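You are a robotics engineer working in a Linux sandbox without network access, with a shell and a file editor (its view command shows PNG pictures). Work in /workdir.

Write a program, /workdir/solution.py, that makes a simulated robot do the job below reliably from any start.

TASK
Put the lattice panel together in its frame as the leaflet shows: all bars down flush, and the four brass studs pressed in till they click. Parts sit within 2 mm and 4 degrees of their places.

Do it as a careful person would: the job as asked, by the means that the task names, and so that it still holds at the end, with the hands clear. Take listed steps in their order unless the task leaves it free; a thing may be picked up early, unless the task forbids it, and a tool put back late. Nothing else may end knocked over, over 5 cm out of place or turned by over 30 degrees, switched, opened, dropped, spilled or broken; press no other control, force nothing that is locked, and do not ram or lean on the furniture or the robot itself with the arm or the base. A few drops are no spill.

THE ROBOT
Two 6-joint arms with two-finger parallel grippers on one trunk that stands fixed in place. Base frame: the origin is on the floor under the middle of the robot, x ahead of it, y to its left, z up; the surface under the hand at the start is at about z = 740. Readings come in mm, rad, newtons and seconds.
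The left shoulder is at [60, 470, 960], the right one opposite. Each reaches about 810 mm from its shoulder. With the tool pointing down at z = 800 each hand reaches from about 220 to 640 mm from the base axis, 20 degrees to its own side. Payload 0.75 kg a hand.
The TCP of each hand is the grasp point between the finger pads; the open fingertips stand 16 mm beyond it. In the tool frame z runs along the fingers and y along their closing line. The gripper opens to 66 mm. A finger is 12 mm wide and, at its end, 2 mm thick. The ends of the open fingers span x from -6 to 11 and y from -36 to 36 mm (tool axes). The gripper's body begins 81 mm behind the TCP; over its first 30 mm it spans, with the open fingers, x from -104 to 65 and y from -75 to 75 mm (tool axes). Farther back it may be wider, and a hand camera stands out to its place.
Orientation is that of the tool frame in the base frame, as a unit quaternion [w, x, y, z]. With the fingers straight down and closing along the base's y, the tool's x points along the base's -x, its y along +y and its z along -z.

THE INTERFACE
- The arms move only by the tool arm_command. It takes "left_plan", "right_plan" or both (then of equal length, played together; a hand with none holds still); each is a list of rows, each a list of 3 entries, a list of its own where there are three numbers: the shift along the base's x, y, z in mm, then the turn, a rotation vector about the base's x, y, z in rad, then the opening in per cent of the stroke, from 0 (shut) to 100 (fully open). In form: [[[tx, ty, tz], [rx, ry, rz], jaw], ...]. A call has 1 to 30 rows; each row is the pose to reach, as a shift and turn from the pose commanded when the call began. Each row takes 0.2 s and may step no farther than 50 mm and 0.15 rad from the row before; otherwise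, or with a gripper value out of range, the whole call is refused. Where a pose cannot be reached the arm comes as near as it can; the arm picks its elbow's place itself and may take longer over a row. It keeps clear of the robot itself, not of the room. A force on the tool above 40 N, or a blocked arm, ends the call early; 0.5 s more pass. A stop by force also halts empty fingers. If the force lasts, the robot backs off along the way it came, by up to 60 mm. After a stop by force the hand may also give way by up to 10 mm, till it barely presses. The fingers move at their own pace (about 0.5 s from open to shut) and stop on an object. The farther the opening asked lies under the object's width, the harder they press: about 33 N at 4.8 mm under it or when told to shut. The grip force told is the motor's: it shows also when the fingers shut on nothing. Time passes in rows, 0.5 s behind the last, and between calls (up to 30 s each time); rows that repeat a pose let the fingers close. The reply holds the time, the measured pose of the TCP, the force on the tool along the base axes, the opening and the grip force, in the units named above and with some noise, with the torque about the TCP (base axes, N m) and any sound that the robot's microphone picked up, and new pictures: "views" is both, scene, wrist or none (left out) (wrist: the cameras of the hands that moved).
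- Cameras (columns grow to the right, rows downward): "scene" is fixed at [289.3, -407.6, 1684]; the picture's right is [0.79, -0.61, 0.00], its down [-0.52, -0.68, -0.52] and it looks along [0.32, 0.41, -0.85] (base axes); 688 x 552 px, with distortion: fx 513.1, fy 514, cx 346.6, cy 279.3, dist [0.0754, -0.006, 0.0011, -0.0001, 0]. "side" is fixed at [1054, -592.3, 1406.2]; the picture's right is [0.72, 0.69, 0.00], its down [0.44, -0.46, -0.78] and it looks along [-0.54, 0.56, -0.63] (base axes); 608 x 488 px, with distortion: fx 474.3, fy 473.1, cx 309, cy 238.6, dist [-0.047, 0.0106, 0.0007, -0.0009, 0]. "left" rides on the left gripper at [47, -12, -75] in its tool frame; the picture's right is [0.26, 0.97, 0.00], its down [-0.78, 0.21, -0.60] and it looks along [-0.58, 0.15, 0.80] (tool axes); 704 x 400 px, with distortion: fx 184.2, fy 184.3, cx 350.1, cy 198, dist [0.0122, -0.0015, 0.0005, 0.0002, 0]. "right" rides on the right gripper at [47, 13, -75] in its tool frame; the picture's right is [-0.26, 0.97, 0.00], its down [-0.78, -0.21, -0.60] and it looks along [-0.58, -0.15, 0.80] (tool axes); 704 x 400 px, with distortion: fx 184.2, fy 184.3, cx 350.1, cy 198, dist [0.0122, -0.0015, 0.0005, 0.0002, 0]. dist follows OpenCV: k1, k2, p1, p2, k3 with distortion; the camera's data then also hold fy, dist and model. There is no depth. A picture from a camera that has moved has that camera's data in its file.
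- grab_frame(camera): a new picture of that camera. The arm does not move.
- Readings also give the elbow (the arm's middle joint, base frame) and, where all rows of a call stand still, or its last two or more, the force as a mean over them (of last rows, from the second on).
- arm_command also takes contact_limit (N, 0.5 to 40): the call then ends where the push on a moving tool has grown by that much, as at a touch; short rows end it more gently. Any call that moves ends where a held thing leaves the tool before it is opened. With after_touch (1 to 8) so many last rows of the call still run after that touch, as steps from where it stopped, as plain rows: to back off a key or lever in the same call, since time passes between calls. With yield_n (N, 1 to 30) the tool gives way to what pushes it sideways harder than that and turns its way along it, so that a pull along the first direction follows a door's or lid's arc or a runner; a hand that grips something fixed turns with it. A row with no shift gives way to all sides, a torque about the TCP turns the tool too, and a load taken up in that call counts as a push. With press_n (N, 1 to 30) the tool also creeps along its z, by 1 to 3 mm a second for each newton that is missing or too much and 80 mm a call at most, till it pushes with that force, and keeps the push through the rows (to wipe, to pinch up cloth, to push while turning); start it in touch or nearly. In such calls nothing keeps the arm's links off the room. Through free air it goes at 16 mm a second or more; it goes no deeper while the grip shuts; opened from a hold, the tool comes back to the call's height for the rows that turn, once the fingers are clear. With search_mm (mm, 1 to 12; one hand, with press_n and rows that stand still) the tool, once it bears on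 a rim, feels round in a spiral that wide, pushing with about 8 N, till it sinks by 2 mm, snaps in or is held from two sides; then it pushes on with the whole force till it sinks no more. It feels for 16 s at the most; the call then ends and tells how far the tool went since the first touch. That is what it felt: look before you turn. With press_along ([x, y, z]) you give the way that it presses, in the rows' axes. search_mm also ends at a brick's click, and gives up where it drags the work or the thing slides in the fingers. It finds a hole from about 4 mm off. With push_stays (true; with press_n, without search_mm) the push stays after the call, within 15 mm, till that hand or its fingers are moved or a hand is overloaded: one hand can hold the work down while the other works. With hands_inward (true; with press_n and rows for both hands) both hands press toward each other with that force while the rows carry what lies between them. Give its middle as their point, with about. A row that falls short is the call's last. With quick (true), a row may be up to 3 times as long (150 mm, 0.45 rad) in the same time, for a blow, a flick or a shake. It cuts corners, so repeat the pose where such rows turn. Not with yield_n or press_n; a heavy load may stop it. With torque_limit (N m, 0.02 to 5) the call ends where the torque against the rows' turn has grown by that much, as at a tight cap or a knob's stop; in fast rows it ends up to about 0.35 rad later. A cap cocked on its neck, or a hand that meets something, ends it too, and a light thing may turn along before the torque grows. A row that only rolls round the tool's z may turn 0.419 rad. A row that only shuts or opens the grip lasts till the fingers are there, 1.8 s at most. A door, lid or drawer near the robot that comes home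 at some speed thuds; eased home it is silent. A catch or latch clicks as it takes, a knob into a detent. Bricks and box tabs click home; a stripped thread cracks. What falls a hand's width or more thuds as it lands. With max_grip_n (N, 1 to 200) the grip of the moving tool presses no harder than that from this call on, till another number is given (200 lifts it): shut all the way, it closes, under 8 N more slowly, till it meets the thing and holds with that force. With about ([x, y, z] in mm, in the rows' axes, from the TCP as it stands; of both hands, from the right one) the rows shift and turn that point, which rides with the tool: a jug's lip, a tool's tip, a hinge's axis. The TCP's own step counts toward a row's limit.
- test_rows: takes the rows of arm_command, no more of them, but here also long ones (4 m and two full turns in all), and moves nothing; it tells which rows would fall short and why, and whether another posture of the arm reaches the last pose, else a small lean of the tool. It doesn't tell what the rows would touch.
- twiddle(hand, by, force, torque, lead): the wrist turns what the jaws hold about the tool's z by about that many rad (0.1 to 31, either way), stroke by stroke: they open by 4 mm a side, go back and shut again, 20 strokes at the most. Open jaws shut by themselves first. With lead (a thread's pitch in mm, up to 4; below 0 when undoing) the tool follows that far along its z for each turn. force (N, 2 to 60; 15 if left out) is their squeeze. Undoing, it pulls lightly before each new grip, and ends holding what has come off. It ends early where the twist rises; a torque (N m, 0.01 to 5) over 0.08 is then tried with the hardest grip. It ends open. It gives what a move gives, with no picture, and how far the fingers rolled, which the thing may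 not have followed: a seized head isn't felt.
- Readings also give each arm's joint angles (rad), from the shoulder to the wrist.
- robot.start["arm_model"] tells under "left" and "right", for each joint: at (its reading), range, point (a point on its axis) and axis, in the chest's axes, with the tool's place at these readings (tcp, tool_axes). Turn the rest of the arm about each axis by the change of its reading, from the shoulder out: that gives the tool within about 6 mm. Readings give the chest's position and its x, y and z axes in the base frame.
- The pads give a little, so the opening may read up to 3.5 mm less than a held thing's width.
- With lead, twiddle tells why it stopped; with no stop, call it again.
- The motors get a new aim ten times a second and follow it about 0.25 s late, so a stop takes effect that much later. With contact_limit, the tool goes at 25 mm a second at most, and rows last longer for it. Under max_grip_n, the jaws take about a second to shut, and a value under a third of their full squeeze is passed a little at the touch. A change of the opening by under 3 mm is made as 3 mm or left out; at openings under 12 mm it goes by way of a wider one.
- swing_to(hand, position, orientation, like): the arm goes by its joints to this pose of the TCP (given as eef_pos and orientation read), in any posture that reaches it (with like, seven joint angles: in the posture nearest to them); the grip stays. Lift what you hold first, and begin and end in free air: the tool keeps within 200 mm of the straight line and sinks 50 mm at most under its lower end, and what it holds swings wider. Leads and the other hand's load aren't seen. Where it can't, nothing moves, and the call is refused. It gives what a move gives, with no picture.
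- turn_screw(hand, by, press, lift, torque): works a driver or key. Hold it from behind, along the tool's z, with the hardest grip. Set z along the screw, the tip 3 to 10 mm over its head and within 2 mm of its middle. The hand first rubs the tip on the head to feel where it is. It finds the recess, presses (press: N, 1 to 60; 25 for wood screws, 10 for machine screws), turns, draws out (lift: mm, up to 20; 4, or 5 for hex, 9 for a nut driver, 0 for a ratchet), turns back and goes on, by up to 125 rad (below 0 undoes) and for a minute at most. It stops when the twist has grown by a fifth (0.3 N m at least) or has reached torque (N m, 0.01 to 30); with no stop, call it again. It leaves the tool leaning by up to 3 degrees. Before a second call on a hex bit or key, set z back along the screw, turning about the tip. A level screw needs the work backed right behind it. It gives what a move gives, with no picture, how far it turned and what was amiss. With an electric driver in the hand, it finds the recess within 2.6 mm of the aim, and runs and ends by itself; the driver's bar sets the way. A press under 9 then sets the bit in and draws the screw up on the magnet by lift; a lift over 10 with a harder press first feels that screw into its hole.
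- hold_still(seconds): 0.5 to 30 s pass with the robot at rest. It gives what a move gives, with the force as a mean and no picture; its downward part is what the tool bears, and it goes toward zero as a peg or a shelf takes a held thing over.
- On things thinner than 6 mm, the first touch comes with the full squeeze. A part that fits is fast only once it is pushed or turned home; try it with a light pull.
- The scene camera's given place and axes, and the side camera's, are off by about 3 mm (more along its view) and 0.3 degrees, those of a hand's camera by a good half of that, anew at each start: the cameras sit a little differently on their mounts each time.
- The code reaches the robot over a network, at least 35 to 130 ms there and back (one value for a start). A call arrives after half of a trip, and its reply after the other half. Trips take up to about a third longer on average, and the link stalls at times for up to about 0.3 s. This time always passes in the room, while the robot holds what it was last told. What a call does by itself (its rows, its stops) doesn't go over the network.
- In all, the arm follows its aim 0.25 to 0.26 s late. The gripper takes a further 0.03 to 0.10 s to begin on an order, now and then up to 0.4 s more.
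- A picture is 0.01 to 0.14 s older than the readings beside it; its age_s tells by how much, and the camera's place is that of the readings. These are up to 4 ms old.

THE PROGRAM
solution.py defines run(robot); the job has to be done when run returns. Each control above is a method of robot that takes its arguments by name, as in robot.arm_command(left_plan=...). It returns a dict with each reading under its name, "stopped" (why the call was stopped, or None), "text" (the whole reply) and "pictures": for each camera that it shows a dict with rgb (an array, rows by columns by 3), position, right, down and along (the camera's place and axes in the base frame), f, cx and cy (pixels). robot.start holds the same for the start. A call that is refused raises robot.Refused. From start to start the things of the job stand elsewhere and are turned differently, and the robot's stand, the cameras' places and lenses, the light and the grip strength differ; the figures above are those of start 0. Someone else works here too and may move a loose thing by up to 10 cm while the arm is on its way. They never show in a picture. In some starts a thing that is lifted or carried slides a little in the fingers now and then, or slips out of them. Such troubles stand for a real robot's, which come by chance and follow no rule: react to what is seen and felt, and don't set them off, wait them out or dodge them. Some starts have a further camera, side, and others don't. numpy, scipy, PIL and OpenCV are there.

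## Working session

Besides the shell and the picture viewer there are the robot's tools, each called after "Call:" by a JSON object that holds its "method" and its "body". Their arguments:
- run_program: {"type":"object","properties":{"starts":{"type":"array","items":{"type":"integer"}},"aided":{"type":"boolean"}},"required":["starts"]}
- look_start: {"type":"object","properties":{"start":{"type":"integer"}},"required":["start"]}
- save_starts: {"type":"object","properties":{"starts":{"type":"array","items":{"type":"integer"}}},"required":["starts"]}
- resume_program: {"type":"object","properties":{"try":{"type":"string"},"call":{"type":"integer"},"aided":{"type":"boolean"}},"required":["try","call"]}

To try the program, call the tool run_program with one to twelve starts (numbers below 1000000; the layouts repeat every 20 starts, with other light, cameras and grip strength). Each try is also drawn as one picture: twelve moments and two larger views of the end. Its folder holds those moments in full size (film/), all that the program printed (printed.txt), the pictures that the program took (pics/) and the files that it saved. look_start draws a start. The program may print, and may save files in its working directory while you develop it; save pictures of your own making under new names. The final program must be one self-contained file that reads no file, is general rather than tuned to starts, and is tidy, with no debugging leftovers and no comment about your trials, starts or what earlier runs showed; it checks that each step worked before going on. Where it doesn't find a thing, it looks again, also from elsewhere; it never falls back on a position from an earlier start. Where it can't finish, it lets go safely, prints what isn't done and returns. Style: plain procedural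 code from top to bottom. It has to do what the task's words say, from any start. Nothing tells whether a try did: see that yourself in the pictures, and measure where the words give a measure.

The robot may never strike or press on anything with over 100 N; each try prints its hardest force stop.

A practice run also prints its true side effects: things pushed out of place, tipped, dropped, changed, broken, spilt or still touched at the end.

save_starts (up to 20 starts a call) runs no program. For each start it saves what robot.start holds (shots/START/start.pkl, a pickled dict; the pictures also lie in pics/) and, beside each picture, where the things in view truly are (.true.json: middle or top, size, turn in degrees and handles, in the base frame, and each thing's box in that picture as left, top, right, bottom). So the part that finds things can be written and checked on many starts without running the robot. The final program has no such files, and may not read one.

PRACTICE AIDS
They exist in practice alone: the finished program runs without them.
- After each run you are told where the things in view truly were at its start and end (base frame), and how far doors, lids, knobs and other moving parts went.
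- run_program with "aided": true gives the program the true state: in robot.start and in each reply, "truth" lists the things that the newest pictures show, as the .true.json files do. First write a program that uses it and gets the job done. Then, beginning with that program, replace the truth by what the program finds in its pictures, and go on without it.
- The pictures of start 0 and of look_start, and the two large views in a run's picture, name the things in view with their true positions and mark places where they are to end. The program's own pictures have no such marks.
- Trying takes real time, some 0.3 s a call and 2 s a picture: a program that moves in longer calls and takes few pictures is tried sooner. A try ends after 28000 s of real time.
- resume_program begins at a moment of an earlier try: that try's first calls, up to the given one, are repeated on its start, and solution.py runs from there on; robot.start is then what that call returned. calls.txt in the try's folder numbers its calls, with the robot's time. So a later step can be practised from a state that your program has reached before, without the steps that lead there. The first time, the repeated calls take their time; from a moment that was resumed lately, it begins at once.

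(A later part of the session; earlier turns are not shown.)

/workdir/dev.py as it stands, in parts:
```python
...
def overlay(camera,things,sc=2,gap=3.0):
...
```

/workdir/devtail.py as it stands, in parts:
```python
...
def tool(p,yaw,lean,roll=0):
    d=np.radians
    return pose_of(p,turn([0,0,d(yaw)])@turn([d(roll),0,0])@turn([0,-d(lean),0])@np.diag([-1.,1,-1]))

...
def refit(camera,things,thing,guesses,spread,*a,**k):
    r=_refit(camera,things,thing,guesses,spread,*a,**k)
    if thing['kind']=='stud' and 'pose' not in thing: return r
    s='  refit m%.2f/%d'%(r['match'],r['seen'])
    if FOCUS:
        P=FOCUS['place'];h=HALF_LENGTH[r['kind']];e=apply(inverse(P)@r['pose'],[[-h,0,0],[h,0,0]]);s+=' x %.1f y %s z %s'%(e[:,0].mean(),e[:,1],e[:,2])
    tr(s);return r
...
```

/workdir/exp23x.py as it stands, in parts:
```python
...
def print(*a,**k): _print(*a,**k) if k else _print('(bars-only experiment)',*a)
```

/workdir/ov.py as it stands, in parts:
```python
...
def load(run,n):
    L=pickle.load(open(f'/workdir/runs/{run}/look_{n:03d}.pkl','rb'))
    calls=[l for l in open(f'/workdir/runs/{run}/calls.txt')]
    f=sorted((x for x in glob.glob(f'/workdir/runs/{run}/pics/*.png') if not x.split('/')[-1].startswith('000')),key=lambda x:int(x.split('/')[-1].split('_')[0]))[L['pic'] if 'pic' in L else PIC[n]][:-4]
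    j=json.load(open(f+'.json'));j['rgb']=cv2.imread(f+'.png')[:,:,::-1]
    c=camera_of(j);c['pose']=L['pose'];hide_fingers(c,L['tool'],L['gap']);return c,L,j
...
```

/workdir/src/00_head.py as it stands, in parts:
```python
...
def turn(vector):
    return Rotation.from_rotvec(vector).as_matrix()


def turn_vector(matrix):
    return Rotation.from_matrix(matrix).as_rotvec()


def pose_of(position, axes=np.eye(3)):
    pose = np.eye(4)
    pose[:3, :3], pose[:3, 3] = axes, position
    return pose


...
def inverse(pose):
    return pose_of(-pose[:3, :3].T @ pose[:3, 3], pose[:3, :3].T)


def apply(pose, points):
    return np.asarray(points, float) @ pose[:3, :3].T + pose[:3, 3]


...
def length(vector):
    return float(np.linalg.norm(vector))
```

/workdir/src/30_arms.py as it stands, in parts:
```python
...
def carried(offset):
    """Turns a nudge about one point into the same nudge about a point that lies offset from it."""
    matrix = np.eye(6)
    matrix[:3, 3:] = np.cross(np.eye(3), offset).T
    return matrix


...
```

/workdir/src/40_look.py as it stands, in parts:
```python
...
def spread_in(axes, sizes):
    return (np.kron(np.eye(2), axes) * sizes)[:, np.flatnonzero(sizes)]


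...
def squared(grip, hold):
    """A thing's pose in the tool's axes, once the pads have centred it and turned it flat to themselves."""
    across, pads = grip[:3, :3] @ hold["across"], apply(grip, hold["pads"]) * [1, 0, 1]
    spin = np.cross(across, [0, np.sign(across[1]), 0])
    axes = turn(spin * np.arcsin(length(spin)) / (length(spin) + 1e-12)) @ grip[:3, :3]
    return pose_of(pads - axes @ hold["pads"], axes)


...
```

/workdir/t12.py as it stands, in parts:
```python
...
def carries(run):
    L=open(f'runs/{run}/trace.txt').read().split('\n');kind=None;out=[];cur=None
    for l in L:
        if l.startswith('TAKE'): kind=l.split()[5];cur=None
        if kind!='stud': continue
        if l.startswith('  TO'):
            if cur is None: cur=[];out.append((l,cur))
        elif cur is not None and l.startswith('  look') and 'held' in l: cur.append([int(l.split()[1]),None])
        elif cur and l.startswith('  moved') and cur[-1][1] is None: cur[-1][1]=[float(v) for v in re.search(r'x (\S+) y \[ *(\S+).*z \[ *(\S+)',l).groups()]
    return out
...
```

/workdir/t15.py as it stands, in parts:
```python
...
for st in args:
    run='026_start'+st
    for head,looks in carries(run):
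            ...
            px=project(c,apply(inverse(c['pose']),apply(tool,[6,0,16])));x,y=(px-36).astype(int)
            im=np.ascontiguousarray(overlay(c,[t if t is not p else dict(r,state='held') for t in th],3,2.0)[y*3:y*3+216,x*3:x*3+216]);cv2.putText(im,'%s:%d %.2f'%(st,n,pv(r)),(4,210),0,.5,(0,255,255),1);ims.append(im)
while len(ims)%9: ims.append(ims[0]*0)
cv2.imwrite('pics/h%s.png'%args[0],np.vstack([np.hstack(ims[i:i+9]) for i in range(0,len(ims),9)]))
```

View /workdir/pics/a1.png

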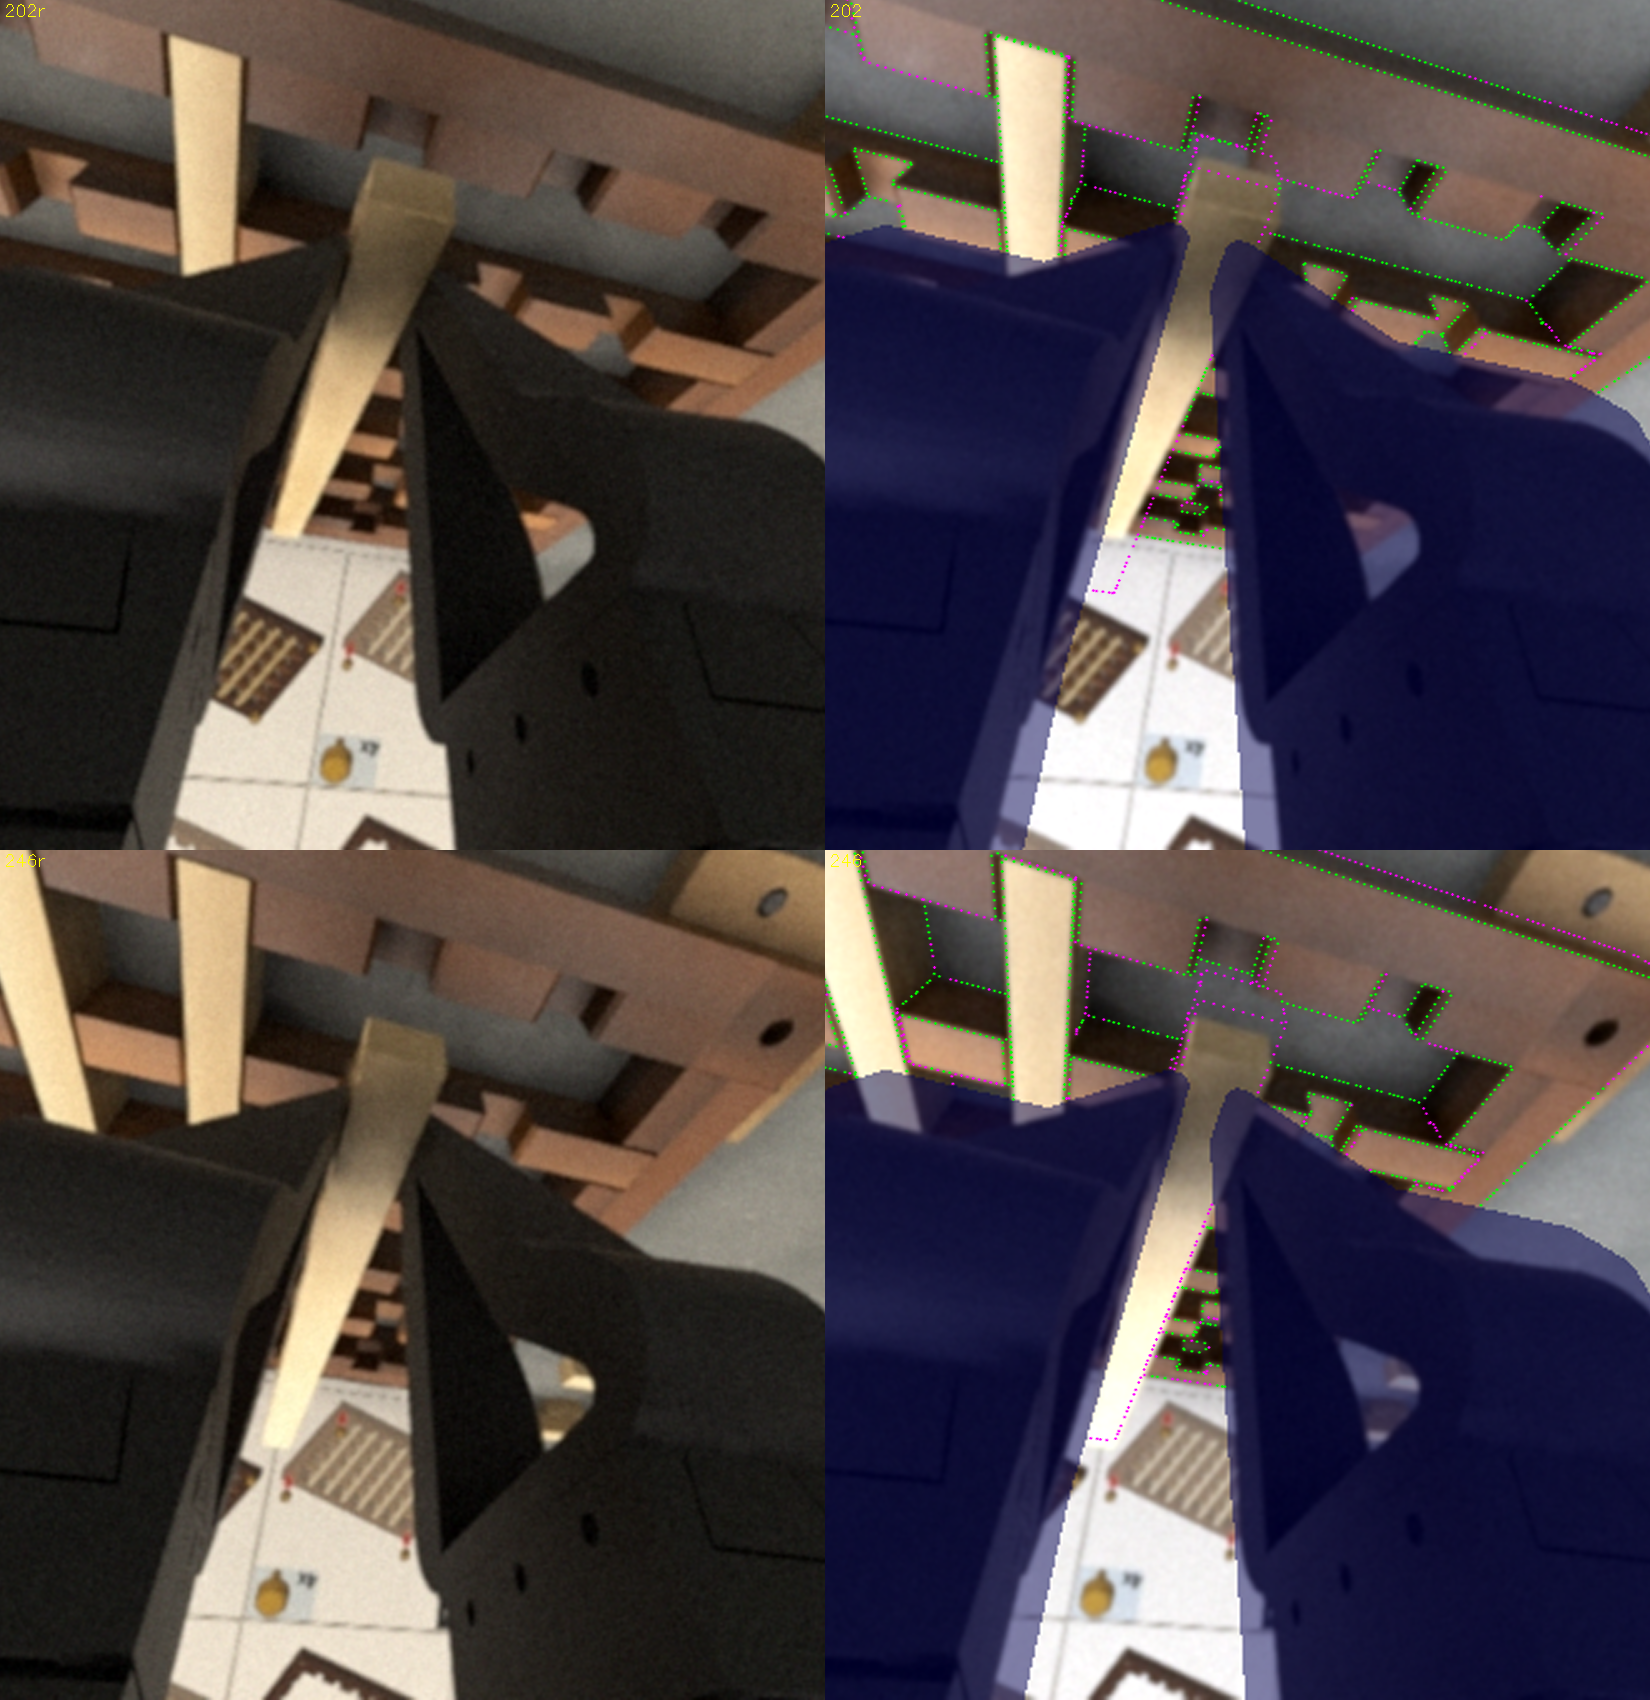

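View /workdir/pics/a2.png

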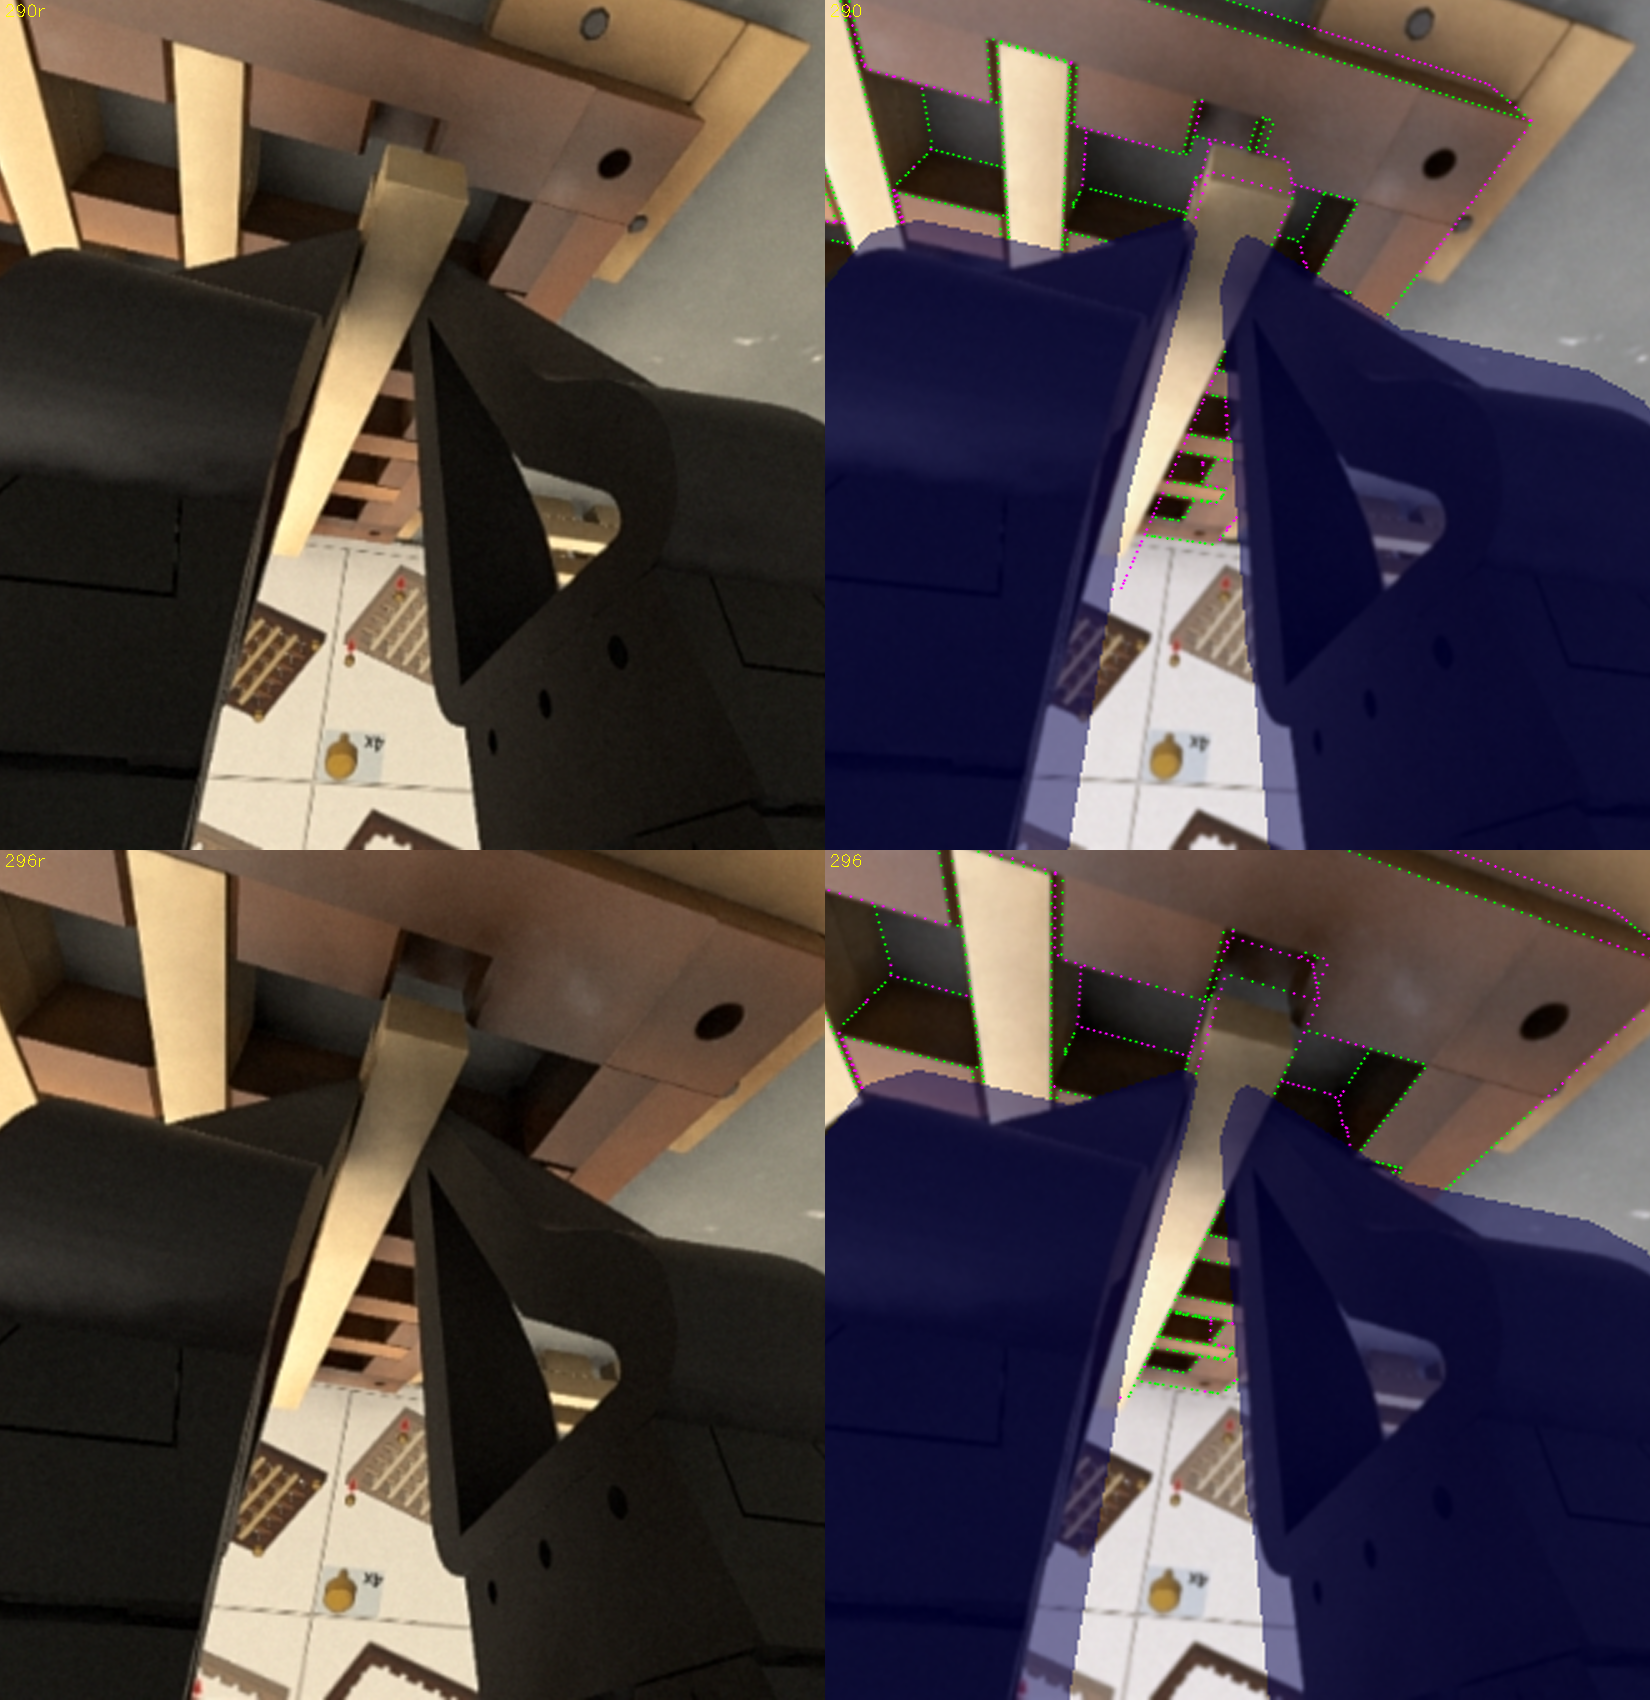

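```bash
cd /workdir; cat dev.py; cat > t16.py <<'EOF'
import sys
args=sys.argv[1:];sys.argv=['x','r','o','1','1','-'];__name__='x'
exec(open('ov.py').read())
import re
def barlooks(run):
    kind=None;first=False;out=[]
    for l in open(f'runs/{run}/trace.txt'):
        if l.startswith('TAKE'): kind=l.split()[5];first=True
        if kind in('long','short') and l.startswith('  look') and 'held' in l: out.append((int(l.split()[1]),kind,first));first=False
    return out
def piv(tool,grip,hold,angle):
    pads=apply(grip,hold['pads']);return tool@pose_of(pads,turn(Y*angle))@pose_of(-pads)@grip
ims=[]
for st in args:
    run='026_start'+st;g0=None
    for n,kind,first in barlooks(run):
        c,L,j=load(run,n);B=pickle.loads(L['before']);th=L['things'];i=[t['state'] for t in th].index('held');p=th[i];tool=L['tool'];H=p['hold']
        if first: g0=squared(H['pose']@B['things'][i]['grip']@inverse(H['pose']),H)
        sp=carried(-(tool@g0)[:3,:3]@H['pads'])@spread_in(tool[:3,:3],(1.2,0.3,1.2,0.003,0.02,0.003))
        out=[];t0=time.time()
        for a,s in product(np.arange(-.21,.22,.035),(-4,0,4)):
            r=refit(c,th,p,[piv(tool,g0,H,a)@pose_of(X*s)],sp,(4,3,2))
            g=inverse(tool)@r['pose'];a=turn_vector(g[:3,:3]@g0[:3,:3].T)[1];d=apply(g,H['pads'])-apply(g0,H['pads'])
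            out.append((r['match']*r['seen']/(r['seen']+20)-0.002*d@d-1.5*a*a,a,d,r))
        out.sort(key=lambda o:-o[0]);sc,a,d,r=out[0]
        alt=next((o for o in out if abs(o[1]-a)>0.03 or length(o[2]-d)>2.5),out[-1])
        print('%s %3d %-5s %s k%2d old %.2f | new m%.2f/%d sc %.2f piv %6.3f d %5.1f %5.1f | alt sc %.2f piv %6.3f d %5.1f %5.1f  %.1fs'%(st,n,kind,'F' if first else ' ',round(H['pads'][0]/42),p['match'],r['match'],r['seen'],sc,a,d[0],d[2],alt[0],alt[1],alt[2][0],alt[2][2],time.time()-t0),flush=True)
        g0=squared(inverse(tool)@r['pose'],H)
        im=np.ascontiguousarray(overlay(c,[dict(t,backdrop=True) if t is not p else dict(r,state='held') for t in th],1.5,2.5)[60:560,400:680]);cv2.putText(im,'%s:%d %.2f'%(st,n,a),(4,490),0,.5,(0,255,255),1);ims.append(im)
while len(ims)%7: ims.append(ims[0]*0)
cv2.imwrite('pics/h%s.png'%args[0],np.vstack([np.hstack(ims[i:i+7]) for i in range(0,len(ims),7)]))
EOF
(python3 t16.py 104 > /tmp/o104.txt &  python3 t16.py 115 > /tmp/o115.txt; wait); cat /tmp/o104.txt /tmp/o115.txt
```

```text
import glob,pickle,json,sys,time
for _f in sorted(glob.glob('/workdir/src/[0-8]*.py')): exec(compile(open(_f).read(),_f,'exec'))
np.set_printoptions(linewidth=200,suppress=True,precision=2)
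def truth_things(L):
    out=[]
    for t in L:
        k={'long teak bar':'long','short ash bar':'short','brass stud':'stud','lattice frame':'frame'}.get(t['name'])
        if k:
            c=list(t['centre']); 
            if k=='stud': pass
            out.append(dict(kind=k,pose=flat_pose(*c,np.radians(t['yaw']))))
    return out
def overlay(camera,things,sc=2,gap=3.0):
    im=np.clip(camera['image']*140,0,255)[:,:,::-1].astype(np.uint8).copy()
    im[camera['hidden']]//=2; im[camera['hidden'],0]+=40
    im=cv2.resize(im,None,fx=sc,fy=sc,interpolation=cv2.INTER_CUBIC)
    e=edge_points(camera,things,gap)
    if len(e['owner']):
        px=edge_pixels(camera,things,e)[0]; s,x=edge_profiles(camera,e,px,2)
        ok=((s>.3)&(np.abs(x)<1)).any(1)
        for p,o in zip(px,ok):
            cv2.circle(im,tuple((((p+.5)*sc-.5)*8).round().astype(int).tolist()),6,(0,255,0) if o else (255,0,255),-1,cv2.LINE_AA,3)
    return im
def all_truth(s):
    th={}
    for f in glob.glob(f'/workdir/shots/{s}/pics/*.true.json'):
        for t in json.load(open(f))['things']: th[(t['name'],tuple(t['centre']))]=t
    th[('lattice frame',(572.,40.,752.))]=dict(name='lattice frame',centre=[572,40,752],yaw=-90)
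    return truth_things([th[k] for k in sorted(th)])
def plots(panels,path,cols=2,W=800,H=300):
    C=[(200,0,0),(0,0,220),(0,150,0),(0,0,0),(200,0,200),(0,160,200)];ims=[]
    for title,series in panels:
        im=np.full((H,W,3),255,np.uint8)
        series=[(np.arange(len(s)),np.asarray(s)) if not isinstance(s,tuple) else (np.asarray(s[0]),np.asarray(s[1])) for s in series]
        X=np.concatenate([s[0] for s in series]);Y=np.concatenate([s[1] for s in series])
        fx=lambda x:50+(x-X.min())/(np.ptp(X)+1e-9)*(W-60); fy=lambda y:H-20-(y-Y.min())/(np.ptp(Y)+1e-9)*(H-40)
        for y in np.linspace(Y.min(),Y.max(),5): cv2.line(im,(50,int(fy(y))),(W,int(fy(y))),(220,)*3);cv2.putText(im,'%.1f'%y,(0,int(fy(y))),0,.4,(0,0,0))
        for x in np.linspace(X.min(),X.max(),5): cv2.putText(im,'%.1f'%x,(int(fx(x))-25,H-4),0,.4,(0,0,0))
        for (x,y),c in zip(series,C*5):
            P=np.c_[fx(x),fy(y)].round().astype(np.int32);cv2.polylines(im,[P],False,c,1,cv2.LINE_AA)
            for p in P:cv2.circle(im,tuple(p.tolist()),2,c,-1)
        cv2.putText(im,title,(60,14),0,.5,(0,0,0));ims.append(im)
    while len(ims)%cols:ims.append(ims[0]*0)
    cv2.imwrite(path,np.vstack([np.hstack(ims[i:i+cols]) for i in range(0,len(ims),cols)]))
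104  30 long  F k-2 old 0.79 | new m0.79/181 sc 0.71 piv  0.001 d   0.2  -0.6 | alt sc 0.46 piv -0.005 d   3.5  -2.4  1.1s
104  37 long    k-2 old 0.71 | new m0.71/166 sc 0.63 piv  0.002 d   0.8   0.9 | alt sc 0.43 piv -0.006 d   4.3  -1.4  1.1s
104  60 long  F k-2 old 0.60 | new m0.61/158 sc 0.54 piv -0.002 d  -0.3  -0.7 | alt sc 0.35 piv  0.006 d  -2.6   2.2  1.0s
104  67 long    k-2 old 0.72 | new m0.73/121 sc 0.62 piv  0.005 d   0.3  -0.4 | alt sc 0.43 piv  0.012 d  -2.0   2.2  1.0s
104  87 long  F k 0 old 0.76 | new m0.77/210 sc 0.70 piv -0.002 d   0.6   0.5 | alt sc 0.49 piv  0.012 d  -3.6   2.0  0.8s
104 106 long  F k-2 old 0.60 | new m0.60/166 sc 0.53 piv -0.003 d  -0.2   0.5 | alt sc 0.31 piv  0.005 d  -2.8   3.1  1.0s
104 113 long    k-2 old 0.74 | new m0.74/136 sc 0.65 piv  0.003 d   0.1  -0.6 | alt sc 0.46 piv -0.010 d  -2.0   2.5  1.0s
104 130 long  F k 0 old 0.76 | new m0.82/193 sc 0.75 piv -0.001 d  -0.1  -0.3 | alt sc 0.50 piv  0.010 d  -3.8   1.1  0.8s
104 149 long  F k 2 old 0.92 | new m0.92/389 sc 0.87 piv -0.038 d   0.2  -0.4 | alt sc 0.67 piv  0.025 d  -0.1   0.2  1.7s
104 157 long    k 2 old 0.83 | new m0.83/376 sc 0.79 piv  0.005 d   0.1  -0.3 | alt sc 0.54 piv -0.063 d   0.3  -0.6  1.9s
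104 177 short F k 2 old 0.47 | new m0.50/62 sc 0.38 piv -0.026 d   0.5   0.6 | alt sc 0.36 piv  0.021 d  -0.2  -0.4  0.8s
104 185 short   k 2 old 0.92 | new m0.94/35 sc 0.59 piv  0.021 d  -2.0   1.6 | alt sc 0.46 piv  0.017 d   3.6  -1.7  0.9s
104 202 short F k 2 old 0.17 | new m0.61/61 sc 0.43 piv  0.143 d  -0.2   0.3 | alt sc 0.35 piv  0.176 d   0.3  -0.0  0.9s
104 208 short   k 2 old 0.31 | new m0.68/57 sc 0.49 piv -0.116 d  -0.3  -0.0 | alt sc 0.46 piv -0.077 d   0.6   0.1  0.8s
104 215 short   k 2 old 0.60 | new m0.72/53 sc 0.52 piv -0.004 d   0.5  -0.5 | alt sc 0.51 piv -0.046 d  -0.4  -0.5  0.9s
104 224 short   k 2 old 0.88 | new m0.91/43 sc 0.62 piv -0.015 d   0.0  -0.2 | alt sc 0.62 piv -0.019 d   3.9  -1.0  0.9s
104 246 short F k-2 old 0.38 | new m0.51/70 sc 0.38 piv  0.010 d  -3.3   0.8 | alt sc 0.32 piv -0.025 d  -3.8   1.0  0.9s
104 252 short   k-2 old 0.80 | new m0.94/51 sc 0.67 piv -0.037 d   0.1  -0.1 | alt sc 0.61 piv -0.040 d   3.9  -0.8  0.9s
104 270 short F k-2 old 0.51 | new m0.62/71 sc 0.46 piv -0.000 d  -3.3   0.9 | alt sc 0.39 piv  0.035 d  -2.9   0.7  0.9s
104 276 short   k-2 old 0.91 | new m0.98/47 sc 0.69 piv -0.008 d   0.1  -0.1 | alt sc 0.60 piv -0.016 d   4.0  -0.5  0.9s
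104 300 short F k 0 old 0.70 | new m0.71/119 sc 0.60 piv -0.011 d  -0.1   0.5 | alt sc 0.59 piv -0.009 d  -3.4   1.8  0.7s
104 320 short F k-2 old 0.55 | new m0.55/56 sc 0.41 piv  0.003 d  -0.4  -0.1 | alt sc 0.30 piv -0.029 d  -2.4   2.1  0.8s
104 330 short   k-2 old 0.97 | new m0.97/30 sc 0.58 piv -0.003 d  -0.4   0.4 | alt sc 0.53 piv -0.030 d  -2.0   2.4  0.8s
104 347 short F k 0 old 0.76 | new m0.73/119 sc 0.62 piv -0.015 d   0.2   0.7 | alt sc 0.57 piv -0.007 d  -3.4   2.0  0.7s
104 370 short F k-2 old 0.75 | new m0.76/72 sc 0.60 piv -0.007 d  -0.7   0.1 | alt sc 0.40 piv -0.022 d   3.8  -0.4  0.8s
104 377 short   k-2 old 1.00 | new m1.00/46 sc 0.70 piv -0.006 d  -0.2  -0.1 | alt sc 0.61 piv -0.003 d   3.9  -0.7  0.8s
115  33 long  F k 2 old 0.73 | new m0.72/176 sc 0.65 piv  0.004 d  -0.0  -0.0 | alt sc 0.46 piv  0.012 d  -2.6   1.7  1.1s
115  41 long    k 2 old 0.74 | new m0.74/173 sc 0.66 piv -0.007 d   0.3  -0.6 | alt sc 0.46 piv  0.002 d  -2.2   1.1  1.1s
115  81 long  F k 2 old 0.52 | new m0.53/163 sc 0.47 piv -0.002 d   0.1  -0.1 | alt sc 0.35 piv  0.008 d  -2.4   3.0  1.1s
115  89 long    k 2 old 0.68 | new m0.68/145 sc 0.59 piv -0.012 d   0.3  -0.2 | alt sc 0.43 piv -0.016 d   2.2  -2.3  1.1s
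115 106 long  F k 0 old 0.69 | new m0.69/224 sc 0.63 piv  0.001 d   0.3   0.5 | alt sc 0.45 piv -0.020 d   2.6  -1.0  0.8s
115 124 long  F k 1 old 0.90 | new m0.91/451 sc 0.87 piv -0.028 d   0.1  -0.5 | alt sc 0.58 piv -0.111 d   0.6  -0.7  2.0s
115 131 long    k 1 old 0.81 | new m0.81/455 sc 0.78 piv  0.010 d  -0.0  -0.1 | alt sc 0.70 piv -0.026 d   0.0  -0.2  2.0s
115 150 long  F k 0 old 0.71 | new m0.76/224 sc 0.70 piv  0.001 d   0.1  -0.4 | alt sc 0.47 piv  0.005 d  -2.5   0.8  0.8s
115 169 long  F k 2 old 0.84 | new m0.86/394 sc 0.81 piv -0.019 d   0.9  -0.6 | alt sc 0.75 piv  0.011 d   0.9  -0.3  1.6s
115 176 long    k 2 old 0.94 | new m0.95/299 sc 0.89 piv -0.006 d   0.3   0.0 | alt sc 0.85 piv -0.039 d   0.3  -0.2  1.9s
115 210 short F k-2 old 0.42 | new m0.50/54 sc 0.36 piv -0.000 d  -0.7  -0.1 | alt sc 0.24 piv -0.033 d  -2.5   2.0  0.8s
115 217 short   k-2 old 1.00 | new m1.00/32 sc 0.61 piv  0.008 d   0.2   0.3 | alt sc 0.49 piv  0.035 d   2.0  -2.1  0.8s
115 239 short F k-2 old 0.51 | new m0.51/70 sc 0.40 piv -0.007 d  -0.9  -0.4 | alt sc 0.40 piv  0.040 d  -0.5  -0.9  0.8s
115 248 short   k-2 old 1.00 | new m1.00/39 sc 0.66 piv  0.024 d   0.1  -0.3 | alt sc 0.59 piv  0.025 d   3.7  -1.4  0.8s
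115 265 short F k 2 old 0.49 | new m0.51/73 sc 0.40 piv -0.013 d  -0.1  -0.2 | alt sc 0.33 piv -0.025 d   4.1  -0.7  0.8s
115 272 short   k 2 old 1.00 | new m1.00/50 sc 0.71 piv  0.011 d   0.1   0.1 | alt sc 0.66 piv  0.048 d   1.0  -0.2  0.8s
115 290 short F k-2 old 0.29 | new m0.54/70 sc 0.41 piv  0.070 d  -1.0   0.3 | alt sc 0.35 piv  0.080 d   4.7  -0.9  0.8s
115 296 short   k-2 old 0.49 | new m0.79/70 sc 0.61 piv  0.004 d  -0.0   0.5 | alt sc 0.47 piv  0.037 d   0.2  -0.0  0.8s
115 301 short   k-2 old 0.38 | new m0.83/70 sc 0.64 piv -0.007 d  -0.3   0.5 | alt sc 0.62 piv  0.025 d   0.1  -0.1  0.6s
115 320 short F k-2 old 0.46 | new m0.58/65 sc 0.44 piv  0.047 d  -0.3   0.1 | alt sc 0.34 piv  0.059 d  -3.5   1.1  0.8s
115 326 short   k-2 old 1.00 | new m1.00/39 sc 0.66 piv -0.002 d   0.4   0.3 | alt sc 0.51 piv  0.015 d   2.7  -1.0  0.8s
115 347 short F k 0 old 0.65 | new m0.65/114 sc 0.55 piv  0.039 d   0.1  -0.9 | alt sc 0.48 piv  0.148 d   0.1  -1.5  0.7s
115 368 short F k-2 old 0.41 | new m0.48/60 sc 0.36 piv  0.011 d  -0.2  -0.1 | alt sc 0.24 piv -0.054 d  -0.1   0.8  0.8s
115 375 short   k-2 old 0.92 | new m0.94/34 sc 0.59 piv -0.010 d   0.1   0.3 | alt sc 0.50 piv -0.023 d   3.9  -1.2  0.8s
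115 393 short F k 0 old 0.91 | new m0.92/116 sc 0.78 piv -0.015 d   0.4   2.1 | alt sc 0.69 piv -0.005 d  -3.3   3.5  0.7s
115 415 short F k-2 old 0.54 | new m0.59/69 sc 0.45 piv -0.011 d  -1.8   0.0 | alt sc 0.40 piv -0.052 d  -2.6   0.9  0.9s
115 425 short   k-2 old 0.83 | new m0.81/52 sc 0.58 piv -0.011 d  -0.1   0.5 | alt sc 0.53 piv -0.021 d   4.1  -0.4  0.9s
```

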